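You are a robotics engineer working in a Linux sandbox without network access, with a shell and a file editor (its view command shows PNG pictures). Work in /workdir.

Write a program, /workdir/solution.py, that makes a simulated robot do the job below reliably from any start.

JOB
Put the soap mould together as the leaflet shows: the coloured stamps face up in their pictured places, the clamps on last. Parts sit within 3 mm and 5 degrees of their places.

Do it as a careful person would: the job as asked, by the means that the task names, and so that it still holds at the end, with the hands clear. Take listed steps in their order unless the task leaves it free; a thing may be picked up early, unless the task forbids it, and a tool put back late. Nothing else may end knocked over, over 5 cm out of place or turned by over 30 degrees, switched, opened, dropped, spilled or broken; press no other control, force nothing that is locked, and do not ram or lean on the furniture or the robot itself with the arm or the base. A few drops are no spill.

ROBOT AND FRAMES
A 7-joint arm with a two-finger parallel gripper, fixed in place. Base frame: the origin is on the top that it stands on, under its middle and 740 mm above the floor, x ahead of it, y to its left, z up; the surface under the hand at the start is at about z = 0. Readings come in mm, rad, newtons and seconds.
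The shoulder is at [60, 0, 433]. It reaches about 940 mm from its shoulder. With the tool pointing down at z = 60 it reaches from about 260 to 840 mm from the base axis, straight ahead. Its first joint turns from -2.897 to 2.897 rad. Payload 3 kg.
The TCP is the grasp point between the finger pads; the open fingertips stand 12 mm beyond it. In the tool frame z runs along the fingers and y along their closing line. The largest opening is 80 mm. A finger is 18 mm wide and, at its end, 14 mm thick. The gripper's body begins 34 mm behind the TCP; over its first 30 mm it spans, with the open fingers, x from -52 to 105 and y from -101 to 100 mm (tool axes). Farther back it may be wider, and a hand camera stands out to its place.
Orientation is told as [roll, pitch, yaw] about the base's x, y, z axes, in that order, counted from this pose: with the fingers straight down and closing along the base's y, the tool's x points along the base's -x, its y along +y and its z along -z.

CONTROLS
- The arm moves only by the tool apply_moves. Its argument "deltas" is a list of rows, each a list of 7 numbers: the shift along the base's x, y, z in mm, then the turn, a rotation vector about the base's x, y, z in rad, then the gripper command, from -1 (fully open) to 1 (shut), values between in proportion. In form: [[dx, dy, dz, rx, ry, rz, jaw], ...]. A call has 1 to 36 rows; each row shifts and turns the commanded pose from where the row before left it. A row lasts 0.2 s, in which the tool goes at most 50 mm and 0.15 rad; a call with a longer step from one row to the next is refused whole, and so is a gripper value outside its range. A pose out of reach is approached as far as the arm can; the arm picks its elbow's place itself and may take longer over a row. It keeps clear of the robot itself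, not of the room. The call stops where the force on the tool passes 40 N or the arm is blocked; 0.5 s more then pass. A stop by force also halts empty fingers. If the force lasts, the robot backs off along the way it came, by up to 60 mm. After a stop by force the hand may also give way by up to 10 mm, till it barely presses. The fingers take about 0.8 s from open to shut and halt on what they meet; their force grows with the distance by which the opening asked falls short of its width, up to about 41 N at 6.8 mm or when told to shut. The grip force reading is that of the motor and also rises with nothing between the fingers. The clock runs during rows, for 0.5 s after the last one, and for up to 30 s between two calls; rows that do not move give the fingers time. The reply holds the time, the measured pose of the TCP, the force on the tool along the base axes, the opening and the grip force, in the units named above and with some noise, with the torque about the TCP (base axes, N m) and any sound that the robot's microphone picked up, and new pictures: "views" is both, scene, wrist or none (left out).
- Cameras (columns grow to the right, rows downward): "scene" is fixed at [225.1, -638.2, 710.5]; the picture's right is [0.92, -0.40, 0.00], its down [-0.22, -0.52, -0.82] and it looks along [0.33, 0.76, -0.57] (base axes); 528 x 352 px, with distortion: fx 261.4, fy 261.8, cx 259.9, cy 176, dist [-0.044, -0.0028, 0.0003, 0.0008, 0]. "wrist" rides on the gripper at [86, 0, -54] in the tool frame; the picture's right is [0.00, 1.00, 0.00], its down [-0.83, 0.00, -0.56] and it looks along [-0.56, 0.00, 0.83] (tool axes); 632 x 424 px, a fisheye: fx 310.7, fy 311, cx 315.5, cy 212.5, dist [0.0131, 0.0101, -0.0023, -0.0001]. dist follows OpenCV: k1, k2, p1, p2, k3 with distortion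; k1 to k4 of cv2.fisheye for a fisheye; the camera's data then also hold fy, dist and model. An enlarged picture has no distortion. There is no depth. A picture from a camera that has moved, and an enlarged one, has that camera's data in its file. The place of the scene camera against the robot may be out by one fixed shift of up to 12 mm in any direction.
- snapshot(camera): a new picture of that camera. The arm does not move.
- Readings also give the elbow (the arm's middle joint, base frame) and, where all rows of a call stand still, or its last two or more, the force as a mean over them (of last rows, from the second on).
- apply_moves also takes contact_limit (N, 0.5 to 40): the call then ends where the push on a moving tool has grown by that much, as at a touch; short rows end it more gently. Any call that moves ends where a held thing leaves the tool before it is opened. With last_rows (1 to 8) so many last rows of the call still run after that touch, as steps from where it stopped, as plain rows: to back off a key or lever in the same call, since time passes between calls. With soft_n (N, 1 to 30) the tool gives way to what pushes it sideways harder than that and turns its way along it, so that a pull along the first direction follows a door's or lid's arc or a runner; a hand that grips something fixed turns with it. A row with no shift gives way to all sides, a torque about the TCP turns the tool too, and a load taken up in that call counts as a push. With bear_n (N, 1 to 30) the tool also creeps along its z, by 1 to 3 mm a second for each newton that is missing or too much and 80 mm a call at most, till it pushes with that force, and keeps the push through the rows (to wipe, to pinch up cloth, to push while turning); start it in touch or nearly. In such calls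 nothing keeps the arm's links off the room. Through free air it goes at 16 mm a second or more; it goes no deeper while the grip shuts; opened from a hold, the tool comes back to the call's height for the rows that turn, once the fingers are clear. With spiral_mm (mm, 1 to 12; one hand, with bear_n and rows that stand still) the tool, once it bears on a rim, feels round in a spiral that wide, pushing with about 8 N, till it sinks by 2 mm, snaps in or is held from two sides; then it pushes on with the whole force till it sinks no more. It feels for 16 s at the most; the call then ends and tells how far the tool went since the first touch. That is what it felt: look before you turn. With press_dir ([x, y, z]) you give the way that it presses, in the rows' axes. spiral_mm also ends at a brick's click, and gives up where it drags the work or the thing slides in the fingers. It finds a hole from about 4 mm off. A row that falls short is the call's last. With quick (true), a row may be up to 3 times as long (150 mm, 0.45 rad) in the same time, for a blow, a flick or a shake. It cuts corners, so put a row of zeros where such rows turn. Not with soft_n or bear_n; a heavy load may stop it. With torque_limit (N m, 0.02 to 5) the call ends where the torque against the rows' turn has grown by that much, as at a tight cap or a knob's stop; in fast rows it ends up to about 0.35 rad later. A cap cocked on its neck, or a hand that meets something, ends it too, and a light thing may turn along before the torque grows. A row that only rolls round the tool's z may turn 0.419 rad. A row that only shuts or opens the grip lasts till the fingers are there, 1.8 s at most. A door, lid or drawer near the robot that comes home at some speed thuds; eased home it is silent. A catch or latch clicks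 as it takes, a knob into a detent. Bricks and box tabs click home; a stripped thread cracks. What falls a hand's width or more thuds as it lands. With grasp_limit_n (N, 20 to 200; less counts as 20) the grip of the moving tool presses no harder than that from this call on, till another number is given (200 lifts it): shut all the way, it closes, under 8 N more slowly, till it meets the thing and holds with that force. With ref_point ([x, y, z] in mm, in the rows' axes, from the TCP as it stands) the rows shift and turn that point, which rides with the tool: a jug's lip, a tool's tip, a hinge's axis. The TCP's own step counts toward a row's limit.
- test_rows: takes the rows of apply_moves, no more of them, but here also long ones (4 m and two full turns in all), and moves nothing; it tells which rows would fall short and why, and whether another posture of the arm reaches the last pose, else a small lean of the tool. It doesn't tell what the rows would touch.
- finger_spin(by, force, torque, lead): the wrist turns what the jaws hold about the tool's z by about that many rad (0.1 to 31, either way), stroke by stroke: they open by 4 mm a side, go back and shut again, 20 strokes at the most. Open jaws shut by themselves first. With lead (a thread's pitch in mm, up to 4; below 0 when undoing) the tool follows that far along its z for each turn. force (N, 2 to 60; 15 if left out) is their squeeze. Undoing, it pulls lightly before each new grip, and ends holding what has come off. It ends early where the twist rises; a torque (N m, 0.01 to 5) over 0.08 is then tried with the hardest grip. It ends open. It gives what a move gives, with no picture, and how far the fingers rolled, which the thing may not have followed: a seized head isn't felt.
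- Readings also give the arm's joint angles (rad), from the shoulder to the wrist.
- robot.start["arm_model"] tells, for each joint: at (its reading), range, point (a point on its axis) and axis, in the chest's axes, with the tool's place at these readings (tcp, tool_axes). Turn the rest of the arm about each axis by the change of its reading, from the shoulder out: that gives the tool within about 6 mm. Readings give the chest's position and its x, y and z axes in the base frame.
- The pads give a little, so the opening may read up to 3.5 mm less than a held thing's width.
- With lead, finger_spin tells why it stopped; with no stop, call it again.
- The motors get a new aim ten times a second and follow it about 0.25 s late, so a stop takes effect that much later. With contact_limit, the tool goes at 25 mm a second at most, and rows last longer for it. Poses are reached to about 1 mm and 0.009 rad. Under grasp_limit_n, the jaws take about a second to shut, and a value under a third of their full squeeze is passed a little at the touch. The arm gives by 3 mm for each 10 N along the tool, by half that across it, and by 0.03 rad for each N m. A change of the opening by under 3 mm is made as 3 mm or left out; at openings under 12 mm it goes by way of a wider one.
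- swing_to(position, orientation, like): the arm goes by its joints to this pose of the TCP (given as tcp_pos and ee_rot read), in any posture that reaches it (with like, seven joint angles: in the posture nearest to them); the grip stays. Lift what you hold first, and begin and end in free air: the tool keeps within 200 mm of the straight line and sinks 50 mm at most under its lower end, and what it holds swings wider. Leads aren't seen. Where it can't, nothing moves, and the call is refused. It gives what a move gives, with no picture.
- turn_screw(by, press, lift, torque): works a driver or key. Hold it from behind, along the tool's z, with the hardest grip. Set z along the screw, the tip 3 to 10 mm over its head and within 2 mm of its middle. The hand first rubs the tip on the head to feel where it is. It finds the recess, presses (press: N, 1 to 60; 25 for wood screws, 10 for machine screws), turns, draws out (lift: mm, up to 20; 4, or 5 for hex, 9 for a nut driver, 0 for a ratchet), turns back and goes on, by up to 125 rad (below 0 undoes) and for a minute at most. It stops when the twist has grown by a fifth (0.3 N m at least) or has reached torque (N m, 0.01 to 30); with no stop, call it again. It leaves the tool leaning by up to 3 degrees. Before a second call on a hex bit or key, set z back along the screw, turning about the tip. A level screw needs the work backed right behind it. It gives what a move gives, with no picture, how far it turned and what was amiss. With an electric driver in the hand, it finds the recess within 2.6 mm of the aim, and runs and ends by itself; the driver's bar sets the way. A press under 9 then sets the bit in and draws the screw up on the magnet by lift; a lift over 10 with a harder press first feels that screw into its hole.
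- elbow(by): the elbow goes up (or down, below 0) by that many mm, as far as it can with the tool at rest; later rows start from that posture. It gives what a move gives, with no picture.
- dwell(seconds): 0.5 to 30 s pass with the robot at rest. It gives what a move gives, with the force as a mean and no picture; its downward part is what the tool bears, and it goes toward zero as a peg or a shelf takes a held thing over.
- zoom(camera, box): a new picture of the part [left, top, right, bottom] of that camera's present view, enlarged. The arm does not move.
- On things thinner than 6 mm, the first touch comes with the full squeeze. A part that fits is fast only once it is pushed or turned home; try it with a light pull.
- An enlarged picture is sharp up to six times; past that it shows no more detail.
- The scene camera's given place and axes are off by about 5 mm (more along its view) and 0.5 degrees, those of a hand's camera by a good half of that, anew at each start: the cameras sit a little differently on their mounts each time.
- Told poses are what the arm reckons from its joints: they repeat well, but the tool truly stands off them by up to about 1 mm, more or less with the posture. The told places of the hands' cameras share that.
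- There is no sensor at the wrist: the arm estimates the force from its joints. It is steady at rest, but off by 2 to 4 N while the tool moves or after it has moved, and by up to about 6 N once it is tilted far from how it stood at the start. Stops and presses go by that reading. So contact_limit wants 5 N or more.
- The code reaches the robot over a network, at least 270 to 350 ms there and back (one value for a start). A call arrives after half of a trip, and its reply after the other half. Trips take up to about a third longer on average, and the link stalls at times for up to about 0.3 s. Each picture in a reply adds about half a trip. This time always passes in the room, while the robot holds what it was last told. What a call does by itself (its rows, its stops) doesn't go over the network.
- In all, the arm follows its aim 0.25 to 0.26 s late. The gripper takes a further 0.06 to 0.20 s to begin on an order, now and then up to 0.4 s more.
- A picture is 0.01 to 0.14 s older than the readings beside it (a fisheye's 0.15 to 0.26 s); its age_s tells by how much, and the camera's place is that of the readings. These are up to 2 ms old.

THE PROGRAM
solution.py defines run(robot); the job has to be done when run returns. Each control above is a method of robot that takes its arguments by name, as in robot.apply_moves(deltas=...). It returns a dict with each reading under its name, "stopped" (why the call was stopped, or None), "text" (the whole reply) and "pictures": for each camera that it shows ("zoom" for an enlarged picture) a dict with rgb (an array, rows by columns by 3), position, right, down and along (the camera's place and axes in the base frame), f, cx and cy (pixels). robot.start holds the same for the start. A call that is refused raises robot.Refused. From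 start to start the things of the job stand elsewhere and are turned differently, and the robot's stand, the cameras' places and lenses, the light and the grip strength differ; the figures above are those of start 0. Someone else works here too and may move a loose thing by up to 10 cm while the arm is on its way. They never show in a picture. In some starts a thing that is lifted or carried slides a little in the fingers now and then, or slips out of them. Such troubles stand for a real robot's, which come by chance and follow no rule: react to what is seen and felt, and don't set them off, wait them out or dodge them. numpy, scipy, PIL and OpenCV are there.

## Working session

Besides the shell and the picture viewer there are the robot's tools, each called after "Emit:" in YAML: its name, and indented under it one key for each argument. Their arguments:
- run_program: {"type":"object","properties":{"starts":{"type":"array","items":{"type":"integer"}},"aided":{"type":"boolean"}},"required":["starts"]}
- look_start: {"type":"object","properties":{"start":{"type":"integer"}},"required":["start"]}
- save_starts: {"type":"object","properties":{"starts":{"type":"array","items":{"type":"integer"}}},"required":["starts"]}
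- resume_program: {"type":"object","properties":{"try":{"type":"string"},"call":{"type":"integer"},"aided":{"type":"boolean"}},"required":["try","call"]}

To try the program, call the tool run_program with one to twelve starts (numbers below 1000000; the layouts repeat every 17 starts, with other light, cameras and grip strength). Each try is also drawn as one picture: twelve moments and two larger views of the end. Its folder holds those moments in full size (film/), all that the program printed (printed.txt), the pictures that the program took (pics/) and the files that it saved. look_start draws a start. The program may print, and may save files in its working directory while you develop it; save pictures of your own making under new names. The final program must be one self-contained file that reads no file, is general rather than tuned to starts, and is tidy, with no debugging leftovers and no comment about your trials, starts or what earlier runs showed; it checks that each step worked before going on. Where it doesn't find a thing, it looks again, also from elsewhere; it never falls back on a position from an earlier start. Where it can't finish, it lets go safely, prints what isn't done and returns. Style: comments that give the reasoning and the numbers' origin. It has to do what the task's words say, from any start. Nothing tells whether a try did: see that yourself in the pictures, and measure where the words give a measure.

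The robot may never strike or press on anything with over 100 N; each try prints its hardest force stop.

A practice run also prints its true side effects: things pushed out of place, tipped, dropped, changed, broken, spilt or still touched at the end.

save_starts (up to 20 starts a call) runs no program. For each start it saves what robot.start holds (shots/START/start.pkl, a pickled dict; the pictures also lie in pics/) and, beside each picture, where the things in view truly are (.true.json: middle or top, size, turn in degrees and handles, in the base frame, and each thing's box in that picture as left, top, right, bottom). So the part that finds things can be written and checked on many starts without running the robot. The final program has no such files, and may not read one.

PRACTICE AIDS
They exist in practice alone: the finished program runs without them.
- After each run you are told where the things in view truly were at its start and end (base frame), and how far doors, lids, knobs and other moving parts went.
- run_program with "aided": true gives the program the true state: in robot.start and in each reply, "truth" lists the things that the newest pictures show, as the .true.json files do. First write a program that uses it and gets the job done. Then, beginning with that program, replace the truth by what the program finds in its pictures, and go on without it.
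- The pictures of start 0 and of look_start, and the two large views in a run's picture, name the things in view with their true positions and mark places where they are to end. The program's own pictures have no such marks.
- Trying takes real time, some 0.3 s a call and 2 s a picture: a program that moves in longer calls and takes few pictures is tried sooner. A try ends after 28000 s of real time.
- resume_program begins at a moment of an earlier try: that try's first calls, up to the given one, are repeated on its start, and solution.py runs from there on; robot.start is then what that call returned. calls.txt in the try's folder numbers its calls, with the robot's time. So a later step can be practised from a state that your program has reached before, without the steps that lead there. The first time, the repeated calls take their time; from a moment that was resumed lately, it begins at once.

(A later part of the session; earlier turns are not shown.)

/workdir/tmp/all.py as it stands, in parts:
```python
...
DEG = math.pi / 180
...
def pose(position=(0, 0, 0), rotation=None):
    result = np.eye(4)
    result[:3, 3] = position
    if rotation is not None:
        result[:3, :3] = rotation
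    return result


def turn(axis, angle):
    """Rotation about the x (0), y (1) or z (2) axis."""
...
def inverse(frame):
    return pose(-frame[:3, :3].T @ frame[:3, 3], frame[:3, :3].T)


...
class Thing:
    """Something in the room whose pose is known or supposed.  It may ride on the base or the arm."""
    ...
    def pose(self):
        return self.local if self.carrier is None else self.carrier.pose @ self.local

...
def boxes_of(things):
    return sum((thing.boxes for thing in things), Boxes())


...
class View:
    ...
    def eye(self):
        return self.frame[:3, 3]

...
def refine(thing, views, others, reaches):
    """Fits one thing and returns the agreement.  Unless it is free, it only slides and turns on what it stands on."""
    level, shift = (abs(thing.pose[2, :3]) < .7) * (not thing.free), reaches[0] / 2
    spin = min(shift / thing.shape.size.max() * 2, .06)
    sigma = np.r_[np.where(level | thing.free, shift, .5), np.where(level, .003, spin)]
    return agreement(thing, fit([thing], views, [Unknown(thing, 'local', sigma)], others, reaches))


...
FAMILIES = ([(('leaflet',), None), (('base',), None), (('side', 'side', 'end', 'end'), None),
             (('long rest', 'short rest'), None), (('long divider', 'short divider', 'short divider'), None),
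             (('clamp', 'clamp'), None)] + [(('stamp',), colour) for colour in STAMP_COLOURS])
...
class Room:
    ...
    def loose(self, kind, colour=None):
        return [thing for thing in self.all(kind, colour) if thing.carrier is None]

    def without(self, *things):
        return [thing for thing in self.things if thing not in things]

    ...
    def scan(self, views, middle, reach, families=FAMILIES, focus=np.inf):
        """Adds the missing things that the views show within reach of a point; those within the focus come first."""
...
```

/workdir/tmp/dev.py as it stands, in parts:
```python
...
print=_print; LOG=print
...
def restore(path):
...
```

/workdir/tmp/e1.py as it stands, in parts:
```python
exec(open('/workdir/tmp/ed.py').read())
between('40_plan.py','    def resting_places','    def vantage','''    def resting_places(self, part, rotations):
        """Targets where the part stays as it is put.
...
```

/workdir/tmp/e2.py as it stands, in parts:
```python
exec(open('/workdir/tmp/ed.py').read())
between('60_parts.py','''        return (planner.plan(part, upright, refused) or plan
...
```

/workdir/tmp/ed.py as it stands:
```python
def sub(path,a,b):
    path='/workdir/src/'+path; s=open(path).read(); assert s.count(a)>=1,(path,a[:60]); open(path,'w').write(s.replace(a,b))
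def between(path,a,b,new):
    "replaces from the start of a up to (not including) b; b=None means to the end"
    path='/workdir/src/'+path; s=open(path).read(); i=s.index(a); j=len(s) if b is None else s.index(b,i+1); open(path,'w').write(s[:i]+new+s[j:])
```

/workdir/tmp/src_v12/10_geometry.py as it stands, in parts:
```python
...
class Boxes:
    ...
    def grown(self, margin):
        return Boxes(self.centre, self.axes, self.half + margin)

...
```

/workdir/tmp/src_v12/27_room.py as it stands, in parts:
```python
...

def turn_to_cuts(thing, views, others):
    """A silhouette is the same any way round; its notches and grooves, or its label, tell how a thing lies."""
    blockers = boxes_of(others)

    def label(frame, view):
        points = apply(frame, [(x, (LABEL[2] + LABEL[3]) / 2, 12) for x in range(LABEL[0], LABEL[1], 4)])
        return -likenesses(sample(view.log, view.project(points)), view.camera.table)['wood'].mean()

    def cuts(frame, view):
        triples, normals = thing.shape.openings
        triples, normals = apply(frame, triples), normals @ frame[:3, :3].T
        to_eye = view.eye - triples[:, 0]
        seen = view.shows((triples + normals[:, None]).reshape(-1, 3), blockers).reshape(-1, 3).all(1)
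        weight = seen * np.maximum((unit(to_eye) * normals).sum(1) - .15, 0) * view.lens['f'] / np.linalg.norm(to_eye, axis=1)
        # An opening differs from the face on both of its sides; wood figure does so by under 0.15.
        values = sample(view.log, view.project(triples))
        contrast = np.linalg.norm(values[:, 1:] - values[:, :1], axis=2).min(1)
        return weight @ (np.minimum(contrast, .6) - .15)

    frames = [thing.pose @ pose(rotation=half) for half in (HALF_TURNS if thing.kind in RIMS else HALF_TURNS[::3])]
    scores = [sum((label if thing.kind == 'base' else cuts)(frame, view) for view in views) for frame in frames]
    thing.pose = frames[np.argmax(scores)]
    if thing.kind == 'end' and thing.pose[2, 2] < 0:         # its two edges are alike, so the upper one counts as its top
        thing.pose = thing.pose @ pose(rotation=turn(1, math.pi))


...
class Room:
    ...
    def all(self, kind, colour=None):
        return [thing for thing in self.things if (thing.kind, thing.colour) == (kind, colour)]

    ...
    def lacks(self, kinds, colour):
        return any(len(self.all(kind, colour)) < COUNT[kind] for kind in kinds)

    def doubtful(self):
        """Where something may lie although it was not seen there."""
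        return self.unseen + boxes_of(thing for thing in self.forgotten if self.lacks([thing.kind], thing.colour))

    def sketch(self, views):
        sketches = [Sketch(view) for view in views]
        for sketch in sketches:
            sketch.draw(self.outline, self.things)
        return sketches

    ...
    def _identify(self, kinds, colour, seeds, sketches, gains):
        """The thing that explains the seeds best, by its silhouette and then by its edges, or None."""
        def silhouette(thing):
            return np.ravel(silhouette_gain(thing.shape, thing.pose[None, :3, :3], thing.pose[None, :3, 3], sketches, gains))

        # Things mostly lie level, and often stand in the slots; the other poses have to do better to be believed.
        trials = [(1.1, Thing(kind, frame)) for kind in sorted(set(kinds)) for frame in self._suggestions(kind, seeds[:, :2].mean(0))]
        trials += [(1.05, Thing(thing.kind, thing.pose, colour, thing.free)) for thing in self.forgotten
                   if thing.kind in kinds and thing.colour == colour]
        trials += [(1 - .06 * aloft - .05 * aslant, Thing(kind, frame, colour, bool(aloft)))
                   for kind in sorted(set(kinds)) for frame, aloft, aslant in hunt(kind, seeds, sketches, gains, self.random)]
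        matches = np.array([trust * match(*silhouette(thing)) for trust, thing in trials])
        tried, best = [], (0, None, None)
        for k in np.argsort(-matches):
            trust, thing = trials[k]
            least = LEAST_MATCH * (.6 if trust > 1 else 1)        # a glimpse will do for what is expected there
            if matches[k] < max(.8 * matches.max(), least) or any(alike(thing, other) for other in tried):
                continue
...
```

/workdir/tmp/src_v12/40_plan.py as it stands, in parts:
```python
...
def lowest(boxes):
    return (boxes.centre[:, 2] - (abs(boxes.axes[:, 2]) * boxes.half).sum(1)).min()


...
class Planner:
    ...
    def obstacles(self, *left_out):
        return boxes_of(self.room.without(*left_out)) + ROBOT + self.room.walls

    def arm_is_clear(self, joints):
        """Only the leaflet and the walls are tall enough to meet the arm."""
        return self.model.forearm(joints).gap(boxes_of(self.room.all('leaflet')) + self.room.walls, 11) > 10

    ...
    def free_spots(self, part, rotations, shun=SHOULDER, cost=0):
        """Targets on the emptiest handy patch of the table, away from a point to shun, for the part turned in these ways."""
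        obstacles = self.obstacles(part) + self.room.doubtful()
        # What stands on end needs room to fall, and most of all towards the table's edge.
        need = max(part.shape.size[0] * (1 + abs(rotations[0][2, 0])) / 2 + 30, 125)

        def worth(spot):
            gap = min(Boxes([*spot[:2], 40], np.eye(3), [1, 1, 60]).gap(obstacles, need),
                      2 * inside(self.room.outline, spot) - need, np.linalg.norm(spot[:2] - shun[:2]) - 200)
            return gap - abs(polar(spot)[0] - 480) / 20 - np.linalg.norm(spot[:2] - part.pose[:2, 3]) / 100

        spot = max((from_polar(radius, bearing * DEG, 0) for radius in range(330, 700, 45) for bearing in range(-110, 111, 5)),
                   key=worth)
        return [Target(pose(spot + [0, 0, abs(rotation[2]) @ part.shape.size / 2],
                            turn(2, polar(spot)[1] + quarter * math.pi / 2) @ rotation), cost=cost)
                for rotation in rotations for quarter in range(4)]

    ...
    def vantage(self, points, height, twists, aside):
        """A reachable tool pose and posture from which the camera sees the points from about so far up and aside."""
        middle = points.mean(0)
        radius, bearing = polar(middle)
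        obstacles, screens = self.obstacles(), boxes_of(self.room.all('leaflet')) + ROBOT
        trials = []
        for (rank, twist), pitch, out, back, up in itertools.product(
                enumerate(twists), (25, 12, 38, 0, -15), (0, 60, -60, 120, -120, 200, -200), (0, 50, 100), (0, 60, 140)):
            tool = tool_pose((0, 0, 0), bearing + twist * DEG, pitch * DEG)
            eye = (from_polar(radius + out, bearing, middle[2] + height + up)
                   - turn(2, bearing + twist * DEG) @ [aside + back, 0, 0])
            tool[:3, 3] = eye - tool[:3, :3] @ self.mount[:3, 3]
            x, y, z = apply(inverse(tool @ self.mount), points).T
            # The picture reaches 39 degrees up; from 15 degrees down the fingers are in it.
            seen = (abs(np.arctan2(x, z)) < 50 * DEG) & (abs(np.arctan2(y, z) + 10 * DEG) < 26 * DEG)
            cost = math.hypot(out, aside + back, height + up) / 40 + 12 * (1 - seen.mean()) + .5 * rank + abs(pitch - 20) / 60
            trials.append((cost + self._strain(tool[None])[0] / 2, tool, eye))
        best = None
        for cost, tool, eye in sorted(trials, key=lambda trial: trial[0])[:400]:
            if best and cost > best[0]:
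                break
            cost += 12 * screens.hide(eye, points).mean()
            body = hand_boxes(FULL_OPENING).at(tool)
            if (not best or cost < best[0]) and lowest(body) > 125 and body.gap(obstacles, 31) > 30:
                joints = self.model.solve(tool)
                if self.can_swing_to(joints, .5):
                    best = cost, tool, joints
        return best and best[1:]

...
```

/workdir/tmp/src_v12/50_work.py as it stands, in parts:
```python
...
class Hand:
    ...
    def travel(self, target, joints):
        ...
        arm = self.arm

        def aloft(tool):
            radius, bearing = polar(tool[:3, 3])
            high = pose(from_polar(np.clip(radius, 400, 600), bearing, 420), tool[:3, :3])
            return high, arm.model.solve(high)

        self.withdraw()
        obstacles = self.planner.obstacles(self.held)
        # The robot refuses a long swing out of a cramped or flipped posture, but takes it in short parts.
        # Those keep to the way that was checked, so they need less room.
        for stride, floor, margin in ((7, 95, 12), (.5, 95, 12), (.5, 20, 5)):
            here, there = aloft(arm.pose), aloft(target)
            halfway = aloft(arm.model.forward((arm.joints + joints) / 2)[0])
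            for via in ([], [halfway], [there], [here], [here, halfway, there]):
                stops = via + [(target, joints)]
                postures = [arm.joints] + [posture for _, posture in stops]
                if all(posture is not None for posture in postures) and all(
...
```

```bash
cd /workdir && cat > tmp/t15.py <<'EOF'
exec(open('/workdir/tmp/dev.py').read())
VERBOSE=2
for run,d,kind,dprev in (('058_start1033',8,'clamp',7),('058_start1033',9,'clamp',7),('057_start1029',9,'side',8),('057_start1029',10,'side',8)):
    p,_=restore(f'runs/{run}/d{dprev}'); old=[t for t in p.room.things if t.carrier is p.arm or t is p.held][0].pose
    a,vs=restore(f'runs/{run}/d{d}')
    part=Thing(kind,old,None,True); a.room.forgotten=[part]
    print(run,d,'old',old[:3,3],[v.eye.round() for v in vs])
    a.room.scan(vs,old[:3,3],430,[f for f in FAMILIES if kind in f[0]][:1],focus=90)
    print([(t.name,t.pose[:3,3],round(t.score,2)) for t in a.room.loose(kind)])
    a.room.things=a.room.without(*a.room.loose(kind))
    for reaches in ((4,2,1),(10,5,2.5,1.2)):
        t=Thing(kind,old,None,True); print('direct',round(refine(t,vs,a.room.things,reaches),2),t.pose[:3,3],t.pose[2,:3])
EOF
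python3 tmp/t15.py 2>&1 | cut -c1-170
```

```text
058_start1033 8 old [ 249.33 -326.87  110.13] [array([ 205., -243.,  341.]), array([  51., -437.,  399.])]
     clamp 1.0 28 25 0.40 e 0.21 [ 253.48 -314.64  104.19] [ 1. -0. -0.]
  ? clamp [ 291. -349.   33.] 5 28 None
     clamp 1.0 28 20 0.30 e 0.19 [ 255.6  -319.21  104.3 ] [ 1.  0. -0.]
  ? clamp [ 299. -367.   18.] 6 28 None
     clamp 1.0 27 26 0.40 e 0.18 [ 254.12 -315.35  103.6 ] [ 1. -0. -0.]
  ? clamp [ 251. -335.   28.] 109 27 None
     clamp 1.0 42 31 0.64 e 0.37 [ 384.31 -222.29    5.99] [-0.  1.  0.]
     clamp 0.94 41 38 0.67 e 0.42 [ 380.4  -240.48   18.23] [0.01 1.   0.  ]
     clamp 0.8899999999999999 39 38 0.66 e 0.40 [ 389.79 -234.61   19.53] [-0.12  0.99 -0.12]
     clamp 0.8899999999999999 37 38 0.66 e 0.37 [ 382.34 -238.78   23.96] [-0.03 -0.74  0.68]
     clamp 1.0 34 34 0.78 e 0.27 [ 368.06 -241.8    14.  ] [-0.  0.  1.]
  ? clamp [ 423. -203.   13.] 9 42 ('clamp', array([ 380., -240.,   18.]), 0.26)
  ? clamp [515. -71.  60.] 25 7 None
  ? clamp [ 614. -144.   58.] 12 7 None
[]
direct 0.19 [ 251.81 -326.04  109.27] [-1.    0.01 -0.02]
direct 0.2 [ 253.79 -323.15  105.11] [-1.    0.01  0.01]
058_start1033 9 old [ 249.33 -326.87  110.13] [array([ 237., -356.,  290.]), array([ 218., -390.,  291.])]
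  ? clamp [ 263. -223.   23.] 106 18 None
  ? clamp [ 223. -262.   49.] 14 17 None
  ? clamp [503. -82.  60.] 43 6 None
  ? clamp [-72. -98.  29.] 12 3 None
  ? clamp [ -49. -121.   50.] 9 3 None
[]
direct 0.22 [ 250.67 -324.67  106.37] [-1.    0.03 -0.01]
direct 0.24 [ 250.84 -319.84   79.54] [-1.   -0.09 -0.01]
057_start1029 9 old [ 387.1  -225.07  133.9 ] [array([ 274., -146.,  354.]), array([ 234., -446.,  413.])]
     side 1.0 63 61 0.63 e 0.26 [ 380.46 -217.18  127.68] [ 1. -0.  0.]
     end 0.8899999999999999 60 64 0.80 e 0.25 [ 383.22 -215.98  120.98] [1.   0.01 0.05]
     end 1.0 59 55 0.78 e 0.26 [ 379.92 -222.87   78.93] [ 1. -0.  0.]
     side 1.05 53 61 0.65 e 0.41 [ 385.66 -220.73  132.93] [-1.    0.09  0.02]
  ? side [ 399. -217.   39.] 209 63 ('side', array([ 386., -221.,  133.]), 0.28)
     side 1.0 64 61 0.63 e 0.25 [ 380.33 -217.06  127.69] [ 1. -0.  0.]
     end 1.0 58 55 0.78 e 0.26 [ 379.95 -222.82   78.89] [ 1. -0.  0.]
     side 1.05 53 61 0.65 e 0.41 [ 385.66 -220.73  132.93] [-1.    0.09  0.02]
     end 0.8899999999999999 52 58 0.70 e 0.30 [ 380.67 -221.8    95.61] [-0.95 -0.03  0.31]
  ? side [ 412. -226.   34.] 95 64 ('side', array([ 386., -221.,  133.]), 0.28)
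     side 1.0 63 60 0.62 e 0.18 [ 381.47 -215.56  127.16] [ 1. -0. -0.]
     end 1.0 59 58 0.80 e 0.28 [ 380.9  -224.58   78.98] [ 1. -0. -0.]
     side 1.05 53 61 0.65 e 0.41 [ 385.66 -220.73  132.93] [-1.    0.09  0.02]
  ? side [ 406. -194.   33.] 104 63 ('side', array([ 386., -221.,  133.]), 0.28)
     side 1.05 53 61 0.65 e 0.41 [ 385.66 -220.73  132.93] [-1.    0.09  0.02]
     end 0.8899999999999999 47 50 0.60 e 0.28 [ 460.7  -256.22   64.31] [-0.48 -0.58  0.65]
     end 0.8899999999999999 47 51 0.60 e 0.26 [ 453.47 -259.04   59.47] [-0.49  0.57 -0.66]
     side 0.8899999999999999 46 46 0.44 e 0.17 [ 480.82 -275.34   53.25] [ 0.04  0.57 -0.82]
     side 0.8899999999999999 45 30 0.28 e 0.17 [ 468.25 -272.6    52.35] [ 0.11 -0.47  0.88]
  ? side [ 540. -304.   59.] 162 53 ('side', array([ 386., -221.,  133.]), 0.28)
     side 1.05 53 61 0.65 e 0.41 [ 385.66 -220.73  132.93] [-1.    0.09  0.02]
  ? side [490.   1.   5.] 14 53 ('side', array([ 386., -221.,  133.]), 0.28)
     side 1.05 51 48 0.63 e 0.53 [ 382.95 -218.84  144.52] [-0.99  0.12 -0.01]
  ? side [ 221. -391.   21.] 11 51 ('side', array([ 383., -219.,  145.]), 0.36)
[('side', array([ 382.9 , -218.84,  144.56]), np.float64(0.36))]
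direct 0.28 [ 386.98 -224.24  135.11] [-1.   -0.02  0.  ]
direct 0.31 [ 384.87 -222.13  130.81] [-1.    0.02  0.  ]
057_start1029 10 old [ 387.1  -225.07  133.9 ] [array([ 314., -171.,  364.]), array([ 227., -441.,  503.])]
     side 1.0 62 58 0.68 e 0.19 [ 376.14 -215.25  127.32] [ 1. -0.  0.]
     end 1.0 51 49 0.78 e 0.22 [ 379.16 -226.42   79.13] [ 1. -0. -0.]
  ? side [ 399. -230.   42.] 177 62 None
     side 1.0 62 57 0.66 e 0.19 [ 375.8  -215.    127.56] [1. 0. 0.]
     end 1.0 51 50 0.77 e 0.26 [ 384.61 -219.63   79.07] [1. 0. 0.]
  ? side [ 414. -226.   35.] 102 62 None
     side 1.0 62 59 0.68 e 0.18 [ 376.29 -215.44  127.18] [ 1.  0. -0.]
     end 1.0 51 49 0.80 e 0.34 [ 384.44 -220.45   78.99] [ 1.  0. -0.]
  ? side [ 413. -250.   37.] 77 62 None
     side 1.05 43 37 0.61 e 0.38 [ 379.55 -216.81  151.93] [-1.    0.09  0.01]
  ? side [ 226. -397.   29.] 18 43 ('side', array([ 380., -217.,  152.]), 0.24)
[('side', array([ 379.57, -216.69,  152.35]), np.float64(0.24))]
direct 0.25 [ 384.41 -224.44  131.85] [-1.   -0.01 -0.01]
direct 0.26 [ 383.21 -223.26  122.84] [-1.   -0.02 -0.  ]
```

```bash
cd /workdir && cat > tmp/e3.py <<'EOF'
exec(open('/workdir/tmp/ed.py').read())
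sub('27_room.py','''        trials += [(1.05, Thing(thing.kind, thing.pose, colour, thing.free)) for thing in self.forgotten
                   if thing.kind in kinds and thing.colour == colour]
''','''        trials += [(1.05, Thing(thing.kind, frame, colour, thing.free)) for thing in self.forgotten
                   if thing.kind in kinds and thing.colour == colour for frame in leanings(thing)]
''')
sub('27_room.py','''def turn_to_cuts(''','''def leanings(thing):
    """The thing's pose, and those that it may have sunk into: on its end in a slot, a plank leans by up to 5 degrees."""
    if thing.kind == 'stamp' or abs(thing.pose[2, 0]) < .9:
        return [thing.pose]
    foot = pose([-np.sign(thing.pose[2, 0]) * thing.shape.size[0] / 2, 0, 0])
    return [thing.pose @ foot @ pose(rotation=turn(2, lean * DEG)) @ inverse(foot) for lean in np.arange(-6, 7, 1.5)]


def turn_to_cuts(''')
EOF
python3 tmp/e3.py; python3 tmp/t15.py 2>&1 | grep -v "^     \(end\|.* 0.8\|.* 0.9\|.* 1.0 \)" | cut -c1-170 | awk '!s[$0]++'
```

```text
058_start1033 8 old [ 249.33 -326.87  110.13] [array([ 205., -243.,  341.]), array([  51., -437.,  399.])]
     clamp 1.05 28 27 0.39 e 0.66 [ 250.63 -319.02  109.85] [-1.   -0.09 -0.  ]
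  ? clamp [ 291. -349.   33.] 5 28 ('clamp', array([ 251., -319.,  110.]), 0.27)
[('clamp', array([ 250.63, -319.02,  109.85]), np.float64(0.27))]
direct 0.19 [ 251.81 -326.04  109.27] [-1.    0.01 -0.02]
direct 0.2 [ 253.79 -323.15  105.11] [-1.    0.01  0.01]
058_start1033 9 old [ 249.33 -326.87  110.13] [array([ 237., -356.,  290.]), array([ 218., -390.,  291.])]
  ? clamp [ 263. -223.   23.] 106 18 None
  ? clamp [ 223. -262.   49.] 14 17 None
     clamp 1.05 18 17 0.44 e 0.78 [ 250.91 -317.88  109.07] [-1.   -0.09 -0.01]
     clamp 1.05 17 17 0.44 e 0.78 [ 250.94 -317.7   109.11] [-1.   -0.09 -0.01]
  ? clamp [503. -82.  60.] 43 18 ('clamp', array([ 251., -318.,  109.]), 0.37)
[('clamp', array([ 250.96, -317.61,  109.11]), np.float64(0.37))]
direct 0.22 [ 250.67 -324.67  106.37] [-1.    0.03 -0.01]
direct 0.24 [ 250.84 -319.84   79.54] [-1.   -0.09 -0.01]
057_start1029 9 old [ 387.1  -225.07  133.9 ] [array([ 274., -146.,  354.]), array([ 234., -446.,  413.])]
     side 1.05 71 66 0.64 e 0.69 [ 380.86 -218.1   132.74] [-1.    0.09  0.  ]
     side 1.05 69 66 0.64 e 0.69 [ 380.86 -218.1   132.74] [-1.    0.09  0.  ]
     side 1.05 68 60 0.57 e 0.46 [ 380.98 -218.13  139.84] [-1.    0.06  0.  ]
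     side 1.05 59 63 0.61 e 0.32 [ 381.98 -218.94  136.39] [-1.    0.04  0.  ]
  ? side [ 399. -217.   39.] 209 71 ('side', array([ 381., -218.,  133.]), 0.47)
[('side', array([ 380.85, -218.09,  132.75]), np.float64(0.47))]
direct 0.28 [ 386.98 -224.24  135.11] [-1.   -0.02  0.  ]
direct 0.31 [ 384.87 -222.13  130.81] [-1.    0.02  0.  ]
057_start1029 10 old [ 387.1  -225.07  133.9 ] [array([ 314., -171.,  364.]), array([ 227., -441.,  503.])]
     side 1.05 72 68 0.79 e 0.66 [ 380.94 -218.03  132.85] [-1.    0.09  0.  ]
     side 1.05 67 68 0.79 e 0.66 [ 380.94 -218.04  132.85] [-1.    0.09  0.  ]
     side 1.05 60 68 0.79 e 0.66 [ 380.94 -218.04  132.85] [-1.    0.09  0.  ]
  ? side [ 399. -230.   42.] 177 72 ('side', array([ 381., -218.,  133.]), 0.54)
[('side', array([ 380.94, -218.04,  132.85]), np.float64(0.54))]
direct 0.25 [ 384.41 -224.44  131.85] [-1.   -0.01 -0.01]
direct 0.26 [ 383.21 -223.26  122.84] [-1.   -0.02 -0.  ]
```

```bash
cd /workdir && cat > tmp/e4.py <<'EOF'
exec(open('/workdir/tmp/ed.py').read())
between('27_room.py','    def doubtful','    def sketch','''    def lost(self):
        """What was lost from sight and has not turned up elsewhere: it may be there after all."""
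        return [thing for thing in self.forgotten if self.lacks([thing.kind], thing.colour)]

''')
sub('40_plan.py','obstacles = self.obstacles(part) + self.room.doubtful()','obstacles = self.obstacles(part) + self.room.unseen + boxes_of(self.room.lost())')
sub('40_plan.py','''    def arm_is_clear(''','''    def obstacles_aloft(self, held=None):
        """An empty hand may be looking for something; it keeps off where that last stood, and 10 mm more in case it leans."""
        return self.obstacles(held) + boxes_of(thing for thing in self.room.lost() if lowest(thing.hull) < 10 and not held).grown(10)

    def arm_is_clear(''')
sub('40_plan.py','obstacles, screens = self.obstacles(), boxes_of','obstacles, screens = self.obstacles_aloft(), boxes_of')
sub('50_work.py','''        obstacles = self.planner.obstacles(self.held)
''','''        obstacles = self.planner.obstacles_aloft(self.held)
''')
EOF
python3 tmp/e4.py; grep -n "doubtful" src/*; grep -n "def grown" -B2 -A4 src/10_geometry.py; grep -n "class Boxes" -A16 src/10_geometry.py; ./build.sh tmp/job.py
```

```text
86-        return Boxes(apply(frame, self.centre), frame[:3, :3] @ self.axes, self.half)
87-
88:    def grown(self, margin):
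89-        return Boxes(self.centre, self.axes, self.half + margin)
90-
91-    def cast(self, eye, rays):
92-        """How far each unit ray goes from the eye before it meets a box."""
63:class Boxes:
64-    """A set of oriented boxes: centres, axes (as columns) and half sizes."""
65-
66-    def __init__(self, centre=(), axes=(), half=()):
67-        self.centre = np.asarray(centre, float).reshape(-1, 3)
68-        self.axes = np.asarray(axes, float).reshape(-1, 3, 3)
69-        self.half = np.asarray(half, float).reshape(-1, 3)
70-
71-    @staticmethod
72-    def spanning(*ranges):
73-        """Upright boxes, each given as (x0, x1, y0, y1, z0, z1)."""
74-        ranges = np.array(ranges, float).reshape(-1, 3, 2)
75-        return Boxes(ranges.mean(2), [np.eye(3)] * len(ranges),
76-                     abs(ranges[..., 1] - ranges[..., 0]) / 2)
77-
78-    def __add__(self, other):
79-        return Boxes(np.r_[self.centre, other.centre], np.r_[self.axes, other.axes],
```

```bash
cd /workdir && cat > tmp/e5.py <<'EOF'
exec(open('/workdir/tmp/ed.py').read())
sub('40_plan.py','''        return self.obstacles(held) + boxes_of(thing for thing in self.room.lost() if lowest(thing.hull) < 10 and not held).grown(10)
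''','''        latest = {} if held else {thing.name: thing for thing in self.room.lost()}
        return self.obstacles(held) + boxes_of(thing for thing in latest.values() if lowest(thing.hull) < 10).grown(10)
''')
EOF
python3 tmp/e5.py; ./build.sh tmp/job.py; python3 -c "import ast;ast.parse(open('/workdir/solution.py').read())"
```

```text
(no output)
```

Emit:
resume_program:
  try: "055_start1033"
  call: 742
  aided: true

```text
start 1033: the program ran to its end; ended at 2021 s after 87 calls; force stops 0; side effects: none; picture: runs/059_start1033/film.png
truly, at the start (base frame, mm): pink soap stamp middle [261.0, -51.0, 6.0], turned 9.0 degrees; orange soap stamp middle [358.0, -139.0, 6.0], turned -129.0 degrees; yellow soap stamp middle [495.0, -343.0, 6.0], turned 38.0 degrees; green soap stamp middle [97.0, -300.0, 6.0], turned 79.0 degrees; purple soap stamp middle [388.0, -334.0, 6.0], turned -55.0 degrees; blue soap stamp middle [113.0, -197.0, 6.0], turned 14.0 degrees; dark mould clamp middle [696.0, 100.0, 14.0], turned -65.0 degrees; dark mould clamp middle [750.0, -337.0, 14.0], turned -170.0 degrees; long divider middle [903.0, -147.0, 29.0], turned 165.0 degrees; mould side middle [890.0, -193.0, 33.0], turned 165.0 degrees; mould side middle [878.0, -240.0, 33.0], turned -15.0 degrees; short divider middle [252.0, -243.0, 29.0], turned 178.0 degrees; short divider middle [250.0, -285.0, 29.0], turned 178.0 degrees; mould end middle [249.0, -327.0, 29.0], turned 178.0 degrees; mould end middle [208.0, -494.0, 23.0], turned -137.0 degrees; soap mould base middle [550.0, -134.0, 12.0], turned 180.0 degrees
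truly, at the end (base frame, mm): pink soap stamp middle [606.0, -176.0, 26.0], turned 180.0 degrees; orange soap stamp middle [550.0, -176.0, 26.0], turned 180.0 degrees; yellow soap stamp middle [494.0, -176.0, 26.0], turned -180.0 degrees; green soap stamp middle [606.0, -100.0, 26.0], turned 180.0 degrees; purple soap stamp middle [550.0, -100.0, 26.0], turned 180.0 degrees; blue soap stamp middle [494.0, -100.0, 26.0], turned 0.0 degrees; dark mould clamp middle [660.0, -138.0, 62.0], turned -90.0 degrees; dark mould clamp middle [441.0, -137.0, 62.0], turned -90.0 degrees; long divider middle [550.0, -138.0, 47.0], turned -180.0 degrees; mould side middle [550.0, -58.0, 43.0], turned -180.0 degrees; mould side middle [550.0, -218.0, 43.0], turned 0.0 degrees; short divider middle [523.0, -138.0, 47.0], turned 90.0 degrees; short divider middle [578.0, -138.0, 47.0], turned -90.0 degrees; mould end middle [462.0, -138.0, 47.0], turned -90.0 degrees; mould end middle [638.0, -137.0, 47.0], turned 90.0 degrees; soap mould base middle [550.0, -134.0, 12.0], turned 180.0 degrees
done True []
```

```bash
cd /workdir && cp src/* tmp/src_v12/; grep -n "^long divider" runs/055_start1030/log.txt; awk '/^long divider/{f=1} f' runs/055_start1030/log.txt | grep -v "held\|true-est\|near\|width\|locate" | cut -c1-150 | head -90
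```

```text
299:long divider t=1398
long divider t=1398
[d105]  inspect 0.72 [353.1 441.3  29.6] up [-0.  0.  1.] [   0.2   -0.2    0.4    0.3   -0.2 -180. ]
  plan 3.3 seat [-10.   0.  15.] lean 0 bite 20
  INJECT long divider [353.3 125.7 160.5]
!! long divider: the long divider slipped out
[d107][d108][d109]  inspect 0.73 [337.9 114.2  59.1] up [0.3 0.9 0.4] [ 0.   0.4  0.2  0.1 -0.1  0.1]
  plan 19.2 aside [23.  13.7  0. ] lean 23 bite 3.2
[m58]  try (0.8, 0, 0) above 20.6/inf beside 0.8 [20.6 -0.2 -0.6  0.1  0.   0.2] None [1.8, 1.3, 2.5]
[m59]  try (0.8, 0, 0) above 7.0/10.2 beside 0.2 [ 7.  -0.4  0.1 -0.2  0.1 -0.2] None [2.0, 1.6, 3.2]
[m60]  try (0.8, 0, 0) above 1.3/4.5 beside 0.4 [ 1.2 -0.3  0.1 -0.2  0.1 -0.3] None [0.5, 1.4, 1.9]
[d115]  inspect 0.64 [352.9 440.7  92.3] up [-1. -0. -0.] [ -0.2  -0.5  -0.6  -0.    0.8 179.8]
  plan 7.9 aside [-3.   0.  17.9] lean 60 bite 20
[m62]  try (0.8, 0, 0) above 53.1/inf beside 1.0 [ 0.7 -0.5 53.1 -0.3 -0.  -0.2] None [-1.9, -2.7, 1.1]
[m63]  try (0.8, 0, 0) above 40.9/42.2 beside 1.1 [ 0.5  0.3 39.8  0.1 -0.7 -0.4] None [-1.1, -2.4, 1.5]
[m64]  try (0.8, 0, 0) above 6.3/10.0 beside 1.0 [ 0.9 -0.1  5.7  0.2 -0.4  0. ] None [-2.1, -1.4, 2.5]
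[d122][m65]  sight long divider 0.93 0.8 
[d123]  sight side 0.74 0.6 
  sight side 0.71 0.9 
  sight end 0.62 0.7 
  sight end 0.75 1.1 
  sight long divider 0.82 0.6 
short divider t=1620
[d124]  inspect 0.77 [ 406.4 -181.8   28.3] up [ 0. -0.  1.] [ 0.6 -0.2 -3.3 -4.2  0.9 -1.2]
  plan 1.9 seat [21.   0.  16.4] lean 10 bite 20
  refused 7 [ 0.1  0.2 -0.5  2.8 -0.5  0.2  1.6] [ 0.5 -0.   0.   3.   0.2  0.4 -2.9] [ 406.1 -160.7  175.2] [309.3 127.4 175. ]
[m69]  try (0.8, 0, 0) above 53.2/inf beside 0.6 [-0.3  0.2 53.  -0.2 -0.2  0.3] None [-0.9, -1.5, 1.7]
[m70]  try (0.8, 0, 0) above 38.4/42.2 beside 1.3 [-1.1 -0.4 38.3  0.2 -0.1 -0.3] None [-2.1, -1.2, 1.1]
[m71]  try (0.8, 0, 0) above 16.0/19.2 beside 1.1 [-1.2 -0.4 15.6  0.2 -0.3 -0.1] None [0.1, -1.9, 0.4]
[m72]  try (0.8, 0, 0) above 6.3/10.0 beside 0.8 [-0.6  0.   6.  -0.1  0.2 -0.1] None [-2.6, -1.7, 1.3]
[d131][m73]  sight short divider 0.93 0.5 
short divider t=1698
[d132]  inspect 0.80 [ 448.6 -181.9   28.3] up [-0.  0.  1.] [   0.4   -0.2   -0.7    0.     0.  -179.9]
  plan 1.9 seat [-21.    0.   16.4] lean 10 bite 20
  INJECT short divider [357.1  90.4 158. ]
!! short divider: the short divider slipped out
[d134][d135]  inspect 0.69 [439.4 112.6  38.4] up [ 0.5  0.9 -0. ] [  -1.5   -0.6   -0.1    0.6   -6.7 -179.4]
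  plan 15.3 aside [ 3.  13.7  0. ] lean 2 bite 3.2
[m75]  try (0.8, 0, 0) above 20.2/inf beside 0.6 [20.2 -0.1 -0.4  0.1 -0.   0.1] None [1.3, 1.0, 0.7]
[m76]  try (0.8, 0, 0) above 6.7/10.2 beside 0.2 [ 6.7  0.2 -0.1  0.1 -0.1  0.1] None [2.7, 0.9, 1.7]
[m77]  try (0.8, 0, 0) above 0.6/4.5 beside 0.4 [ 0.6 -0.1 -0.   0.1 -0.1  0.1] None [2.3, 0.8, 2.6]
[d141]!! short divider: the short divider is not where it was
[d142][d143]  inspect 0.60 [ 400.5 -182.3   84. ] up [ 1.  -0.1  0. ] [ 0.4 -0.5  0.3 -0.1  0.1  0. ]
  plan 6.5 aside [ 3.   0.  17.9] lean 60 bite 20
[m79]  try (0.8, 0, 0) above 53.0/inf beside 1.2 [-0.7  0.8 52.7  0.1  0.2 -0. ] None [-0.9, -1.7, 2.2]
[m80]  try (0.8, 0, 0) above 39.1/42.2 beside 1.0 [-0.4  1.  38.8 -0.3  0.2 -0.1] None [-1.1, -1.6, 0.7]
[m81]  try (0.8, 0, 0) above 22.6/19.2 beside 0.9 [-1.   0.  22.2 -0.1 -0.3 -0.1] stop [0.0, -2.2, 2.4]
[m82]  try (1.3, 0, 0) above 55.3/inf beside 0.8 [ 0.8 -0.4 54.3  0.1  0.8  0.2] None [-1.5, -0.3, 1.8]
[m83]  try (1.3, 0, 0) above 38.6/42.2 beside 1.0 [ 1.  -0.4 38.   0.4  0.5  0.1] None [-2.5, 2.1, 0.7]
[m84]  try (1.3, 0, 0) above 23.3/19.2 beside 0.5 [ 0.1 -0.1 21.5 -0.3  1.3  0. ] stop [-1.5, -1.3, 1.4]
[m85]  try (1.3, 1.5, 0) above 55.1/inf beside 0.8 [-0.1 -0.  54.1 -0.3  0.8 -0.3] None [-2.2, -1.1, 2.3]
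[m86]  try (1.3, 1.5, 0) above 38.6/42.2 beside 0.9 [ 0.8  0.1 38.5 -0.   0.1 -0.3] None [-0.4, -1.1, 1.3]
[m87]  try (1.3, 1.5, 0) above 22.1/19.2 beside 2.3 [ 1.9  0.4 21.8 -0.1  0.2 -0.6] stop [0.0, -0.5, 0.6]
[m88]  try (1.3, -1.5, 0) above 54.8/inf beside 1.6 [-0.7  0.7 53.8  0.1  0.7 -0.4] None [0.1, -1.0, 1.6]
[m89]  try (1.3, -1.5, 0) above 39.3/42.2 beside 2.3 [-1.6  0.6 38.7 -0.3  0.5 -0.7] None [-1.4, -2.0, 2.2]
[m90]  try (1.3, -1.5, 0) above 23.0/19.2 beside 1.3 [-0.6  0.2 22.7  0.1  0.2 -0.7] stop [-0.7, -0.8, 1.8]
[m91]  try (1.3, 0, 1.3) above 53.0/inf beside 1.3 [ 0.4  0.5 52.7 -0.3 -0.2 -0.6] None [-1.1, -1.1, 2.2]
[m92]  try (1.3, 0, 1.3) above 37.8/42.2 beside 1.9 [-0.3  1.1 37.8 -0.2  0.  -0.6] None [-0.9, -0.1, 0.6]
[m93]  try (1.3, 0, 1.3) above 23.1/19.2 beside 0.9 [-0.8  0.3 22.8 -0.3  0.2  0.1] stop [-1.0, -1.3, 4.8]
[m94]  try (1.3, 0, -1.3) above 53.2/inf beside 1.3 [ 0.5 -0.8 52.8  0.1 -0.3 -0.3] None [-1.9, -1.1, 0.6]
[m95]  try (1.3, 0, -1.3) above 39.5/42.2 beside 1.0 [ 0.6 -0.5 38.9  0.6 -0.4 -0.2] None [-0.1, 3.1, 2.5]
[m96]  try (1.3, 0, -1.3) above 23.9/19.2 beside 1.0 [ 0.8 -0.3 23.4  0.4 -0.4  0. ] stop [-1.7, 4.6, 2.1]
!! short divider: the short divider does not go in
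[m98]  try (0.8, 0, 0) above 53.5/inf beside 0.9 [-0.1  0.6 53.2  0.1 -0.2 -0.2] None [-0.5, -0.6, 2.5]
[m99]  try (0.8, 0, 0) above 38.8/42.2 beside 1.0 [-0.9 -0.3 38.6  0.3  0.2 -0.2] None [-1.2, -0.2, 3.0]
[m100]  try (0.8, 0, 0) above 22.4/19.2 beside 0.7 [-0.5  0.4 22.4 -0.1  0.  -0. ] stop [-0.7, -1.3, 1.3]
[m101]  try (1.3, 0, 0) above 53.5/inf beside 1.1 [ 0.3 -0.6 53.4  0.1 -0.   0.3] None [-1.1, -1.5, 1.9]
[m102]  try (1.3, 0, 0) above 38.6/42.2 beside 0.5 [ 0.4 -0.4 38.3  0.5  0.2  0.1] None [-2.0, 0.7, 1.5]
[m103]  try (1.3, 0, 0) above 23.0/19.2 beside 0.8 [ 0.8 -0.4 22.4  0.3  0.4  0. ] stop [-0.3, 4.9, 1.5]
[m104]  try (1.3, 1.5, 0) above 52.9/inf beside 2.8 [-0.4 -1.2 52.5 -0.6  0.3  0.9] None [-1.4, -2.1, 2.6]
[m105]  try (1.3, 1.5, 0) above 40.9/42.2 beside 1.2 [ 1.2 -0.7 40.8  1.2  0.   0. ] stop [-1.9, 4.8, 1.4]
[m106]  try (1.3, 1.5, 0) above 23.7/19.2 beside 2.2 [ 1.4 -0.3 23.  -0.9 -0.5  0.5] stop [-1.3, -1.8, 1.7]
[m107]  try (1.3, -1.5, 0) above 52.9/inf beside 1.7 [-1.  -0.7 52.7 -0.6 -0.1  0.3] None [-0.9, -1.4, 1.9]
[m108]  try (1.3, -1.5, 0) above 38.9/42.2 beside 2.1 [-2.  -0.1 38.8  0.1  0.1  0.1] None [-0.6, -1.4, 2.0]
[m109]  try (1.3, -1.5, 0) above 22.5/19.2 beside 0.9 [-0.5 -0.1 22.1  0.2  0.3  0.4] stop [0.8, 1.1, 5.1]
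[m110]  try (1.3, 0, 1.3) above 53.3/inf beside 2.7 [-0.5 -1.5 52.2 -0.2  0.8  0.7] None [0.5, -1.7, 1.7]
[m111]  try (1.3, 0, 1.3) above 37.3/42.2 beside 0.8 [ 0.1  0.2 36.4 -0.1 -0.7  0.4] None [-1.2, -1.1, 1.5]
[m112]  try (1.3, 0, 1.3) above 22.3/19.2 beside 1.1 [-0.4  0.4 22.2 -0.2 -0.   0.6] stop [-0.3, -2.4, 5.4]
[m113]  try (1.3, 0, -1.3) above 53.4/inf beside 2.4 [-1.1 -1.2 52.4 -0.2 -0.7  0.7] None [-1.2, -2.2, 1.6]
[m114]  try (1.3, 0, -1.3) above 39.0/42.2 beside 2.4 [-1.1 -1.5 38.   0.9  0.7 -0.6] None [-1.5, 1.6, 1.7]
[m115]  try (1.3, 0, -1.3) above 23.4/19.2 beside 1.9 [ 0.1 -0.9 22.1 -0.3  0.9 -0.6] stop [0.0, -0.2, 1.1]
!! short divider: the short divider does not go in
[m119]  try (0.8, 0, 0) above 52.8/inf beside 0.4 [ 0.2 -0.  52.7 -0.  -0.1  0.2] None [-0.4, -1.2, 1.9]
[m120]  try (0.8, 0, 0) above 38.9/42.2 beside 0.4 [-0.2 -0.1 38.4  0.  -0.4 -0.2] None [0.8, -1.8, 1.6]
[m121]  try (0.8, 0, 0) above 22.8/19.2 beside 0.6 [-0.5 -0.2 22.7 -0.   0.1 -0. ] stop [-0.7, -1.4, 1.4]
[m122]  try (1.3, 0, 0) above 52.8/inf beside 1.0 [ 0.6  0.6 52.6 -0.1  0.1 -0.3] None [-1.5, -1.7, 2.4]
[m123]  try (1.3, 0, 0) above 37.4/42.2 beside 1.1 [ 0.9  0.2 37.1  0.7 -0.2 -0.1] None [-1.0, -1.5, 1.9]
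[m124]  try (1.3, 0, 0) above 22.8/19.2 beside 1.0 [ 0.5  0.6 22.5  0.2 -0.2 -0.1] stop [0.1, -2.8, 2.3]
[m125]  try (1.3, 1.5, 0) above 54.5/inf beside 2.1 [-1.5 -0.8 53.1  0.2  1.  -0. ] None [-0.4, -0.9, 3.2]
[m126]  try (1.3, 1.5, 0) above 38.9/42.2 beside 2.0 [ 1.8 -0.4 38.6  0.3 -0.2 -0.2] None [-1.3, 0.3, 1.0]
[m127]  try (1.3, 1.5, 0) above 22.5/19.2 beside 1.5 [ 1.6 -0.3 21.9  0.5  0.5  0. ] stop [-1.4, 2.4, 2.6]
```

```bash
cd /workdir && grep -n "m81\]" -B3 runs/055_start1030/log.txt | cut -c1-120; ls runs/055_start1030 | head -5; python3 - <<'EOF'
import cv2,numpy as np
ims=[cv2.imread(f'/workdir/runs/055_start1030/m{k}.jpg') for k in (71,81,100,121)]
print([i.shape for i in ims])
cv2.imwrite('/workdir/tmp/a.png',cv2.resize(np.vstack([np.hstack(ims[:2]),np.hstack(ims[2:])]),(1500,1006)))
EOF
```

```text
420-[m80]  try (0.8, 0, 0) above 39.1/42.2 beside 1.0 [-0.4  1.  38.8 -0.3  0.2 -0.1] None [-1.1, -1.6, 0.7]
421-[d149]  held 0.90 [-0.1 -0.5 -0.1 -0.2 -0.1  0.2]
422-    true-est [-0.3  0.7  0.3] tilt 180 est 0.3
423:[m81]  try (0.8, 0, 0) above 22.6/19.2 beside 0.9 [-1.   0.  22.2 -0.1 -0.3 -0.1] stop [0.0, -2.2, 2.4]
calls.txt
d1.pkl
d10.pkl
d100.pkl
d101.pkl
[(636, 948, 3), (636, 948, 3), (636, 948, 3), (636, 948, 3)]
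```

View /workdir/tmp/a.png

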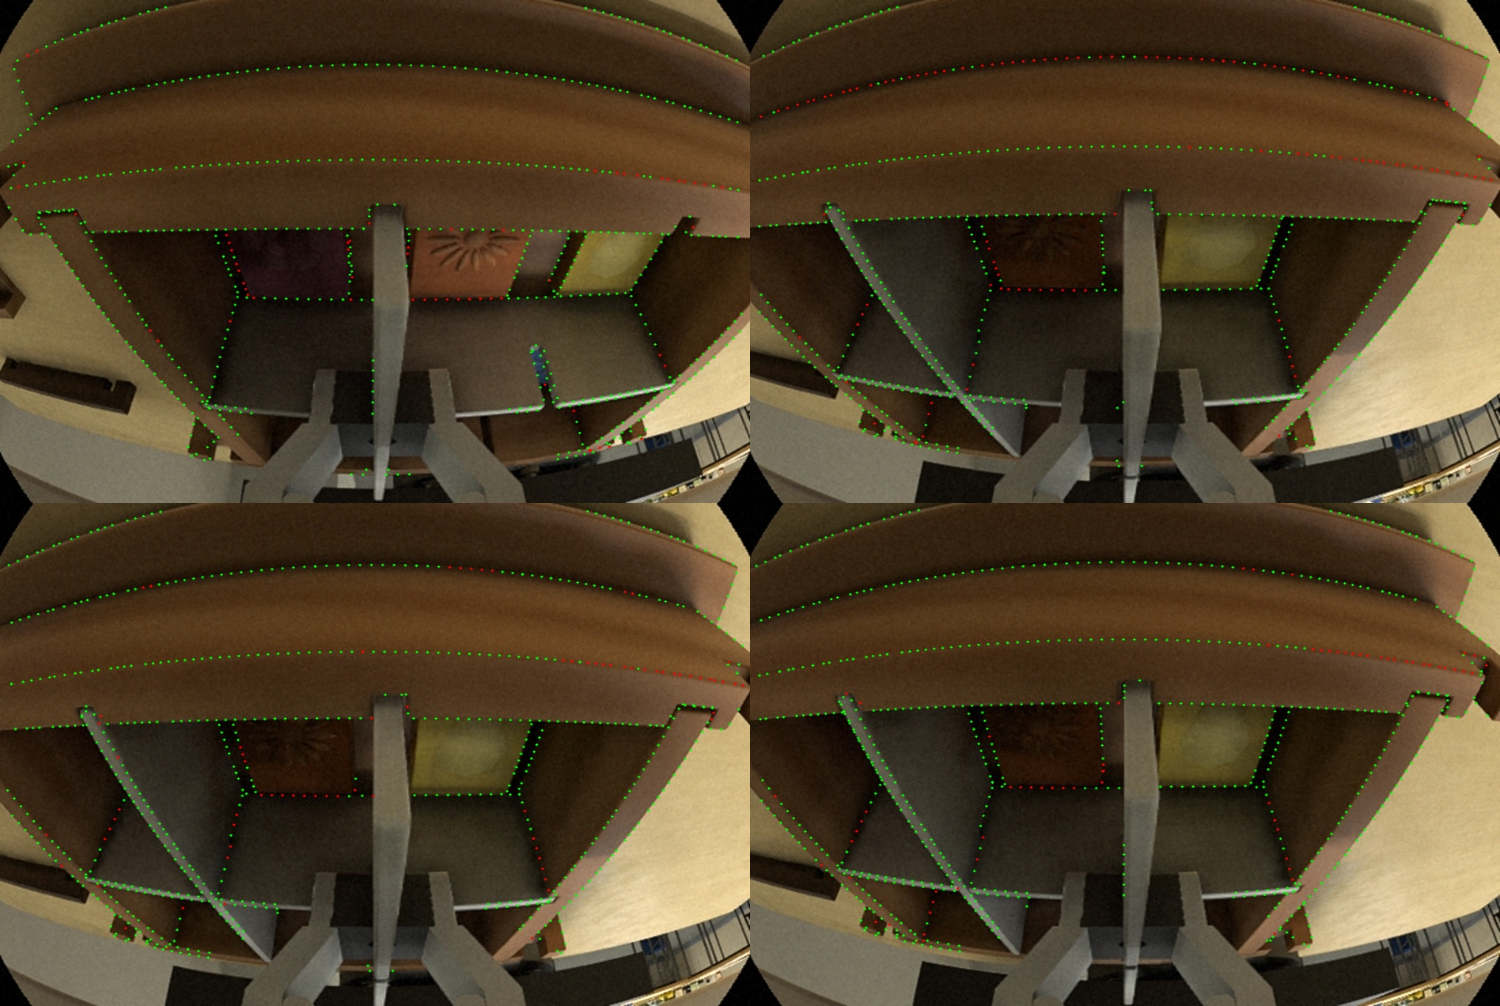

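```bash
cd /workdir; grep -n "d13[4-9]\]\|d14[0-4]\]" -A1 runs/055_start1030/log.txt | cut -c1-140; grep -n "def openings\|openings" -A14 src/10_geometry.py | head -50; python3 tmp/sd.py 055_start1030 135 141 143 144
```

```text
386:[d134][d135]  inspect 0.69 [439.4 112.6  38.4] up [ 0.5  0.9 -0. ] [  -1.5   -0.6   -0.1    0.6   -6.7 -179.4]
387-    true-est [ 0.  -0.5  0.5] tilt 90 est 89.7
--
389:[d136]  near 0.81 [-0.5  0.   0.1 -0.6 -0.1 -0. ]
390-  width 45.1
391:[d137]  held 0.72 [ 1.   0.2  0.2  0.2  0.3 -0.2]
392-    true-est [-0.5 -0.9  0.1] tilt 90 est 89.8
--
394:[d138]  held 0.75 [-0.2 -0.2 -0.4 -0.1  0.   0.1]
395-    true-est [-0.5 -0.4 -0.5] tilt 90 est 90.0
--
397:[d139]  held 0.79 [ 0.2 -0.   0.3 -0.1 -0.1  0.2]
398-    true-est [-0.4 -0.7 -0.1] tilt 90 est 89.9
--
400:[d140]  held 0.81 [-0.4  0.1  0.   0.1  0.   0. ]
401-    true-est [ 0.2 -0.5 -0.3] tilt 90 est 89.9
--
403:[d141]!! short divider: the short divider is not where it was
404:[d142][d143]  inspect 0.60 [ 400.5 -182.3   84. ] up [ 1.  -0.1  0. ] [ 0.4 -0.5  0.3 -0.1  0.1  0. ]
405-    true-est [ 0.1  0.5 -0.2] tilt 90 est 90.0
--
407:[d144]  near 0.85 [-0.1 -0.4  0.   0.3 -0.2  0.2]
408-  width 4.1
192:    def openings(self):
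193-        """Where the cuts open in the hull's long faces: each point with a solid one on either side, and the face's normal."""
194-        half, triples, normals = self.size / 2, [], []
195-        for cut, k, side in itertools.product(self.cuts.clip(-half[:, None], half[:, None]), (1, 2), (0, 1)):
196-            if abs(cut[k, side]) == half[k]:
197-                count = 1 if np.ptp(cut[3 - k]) < 8 else 2
198-                for part in (np.arange(count) + 1) / (count + 1):
199-                    triple = np.zeros((3, 3))
200-                    triple[:, 0] = cut[0].mean(), cut[0, 0] - 3.5, cut[0, 1] + 3.5
201-                    triple[:, k], triple[:, 3 - k] = cut[k, side], cut[3 - k] @ [part, 1 - part]
202-                    triples.append(triple)
203-                    normals.append(np.eye(3)[k] * (2 * side - 1))
204-        return np.array(triples), np.array(normals)
205-
206-    @functools.cached_property
```

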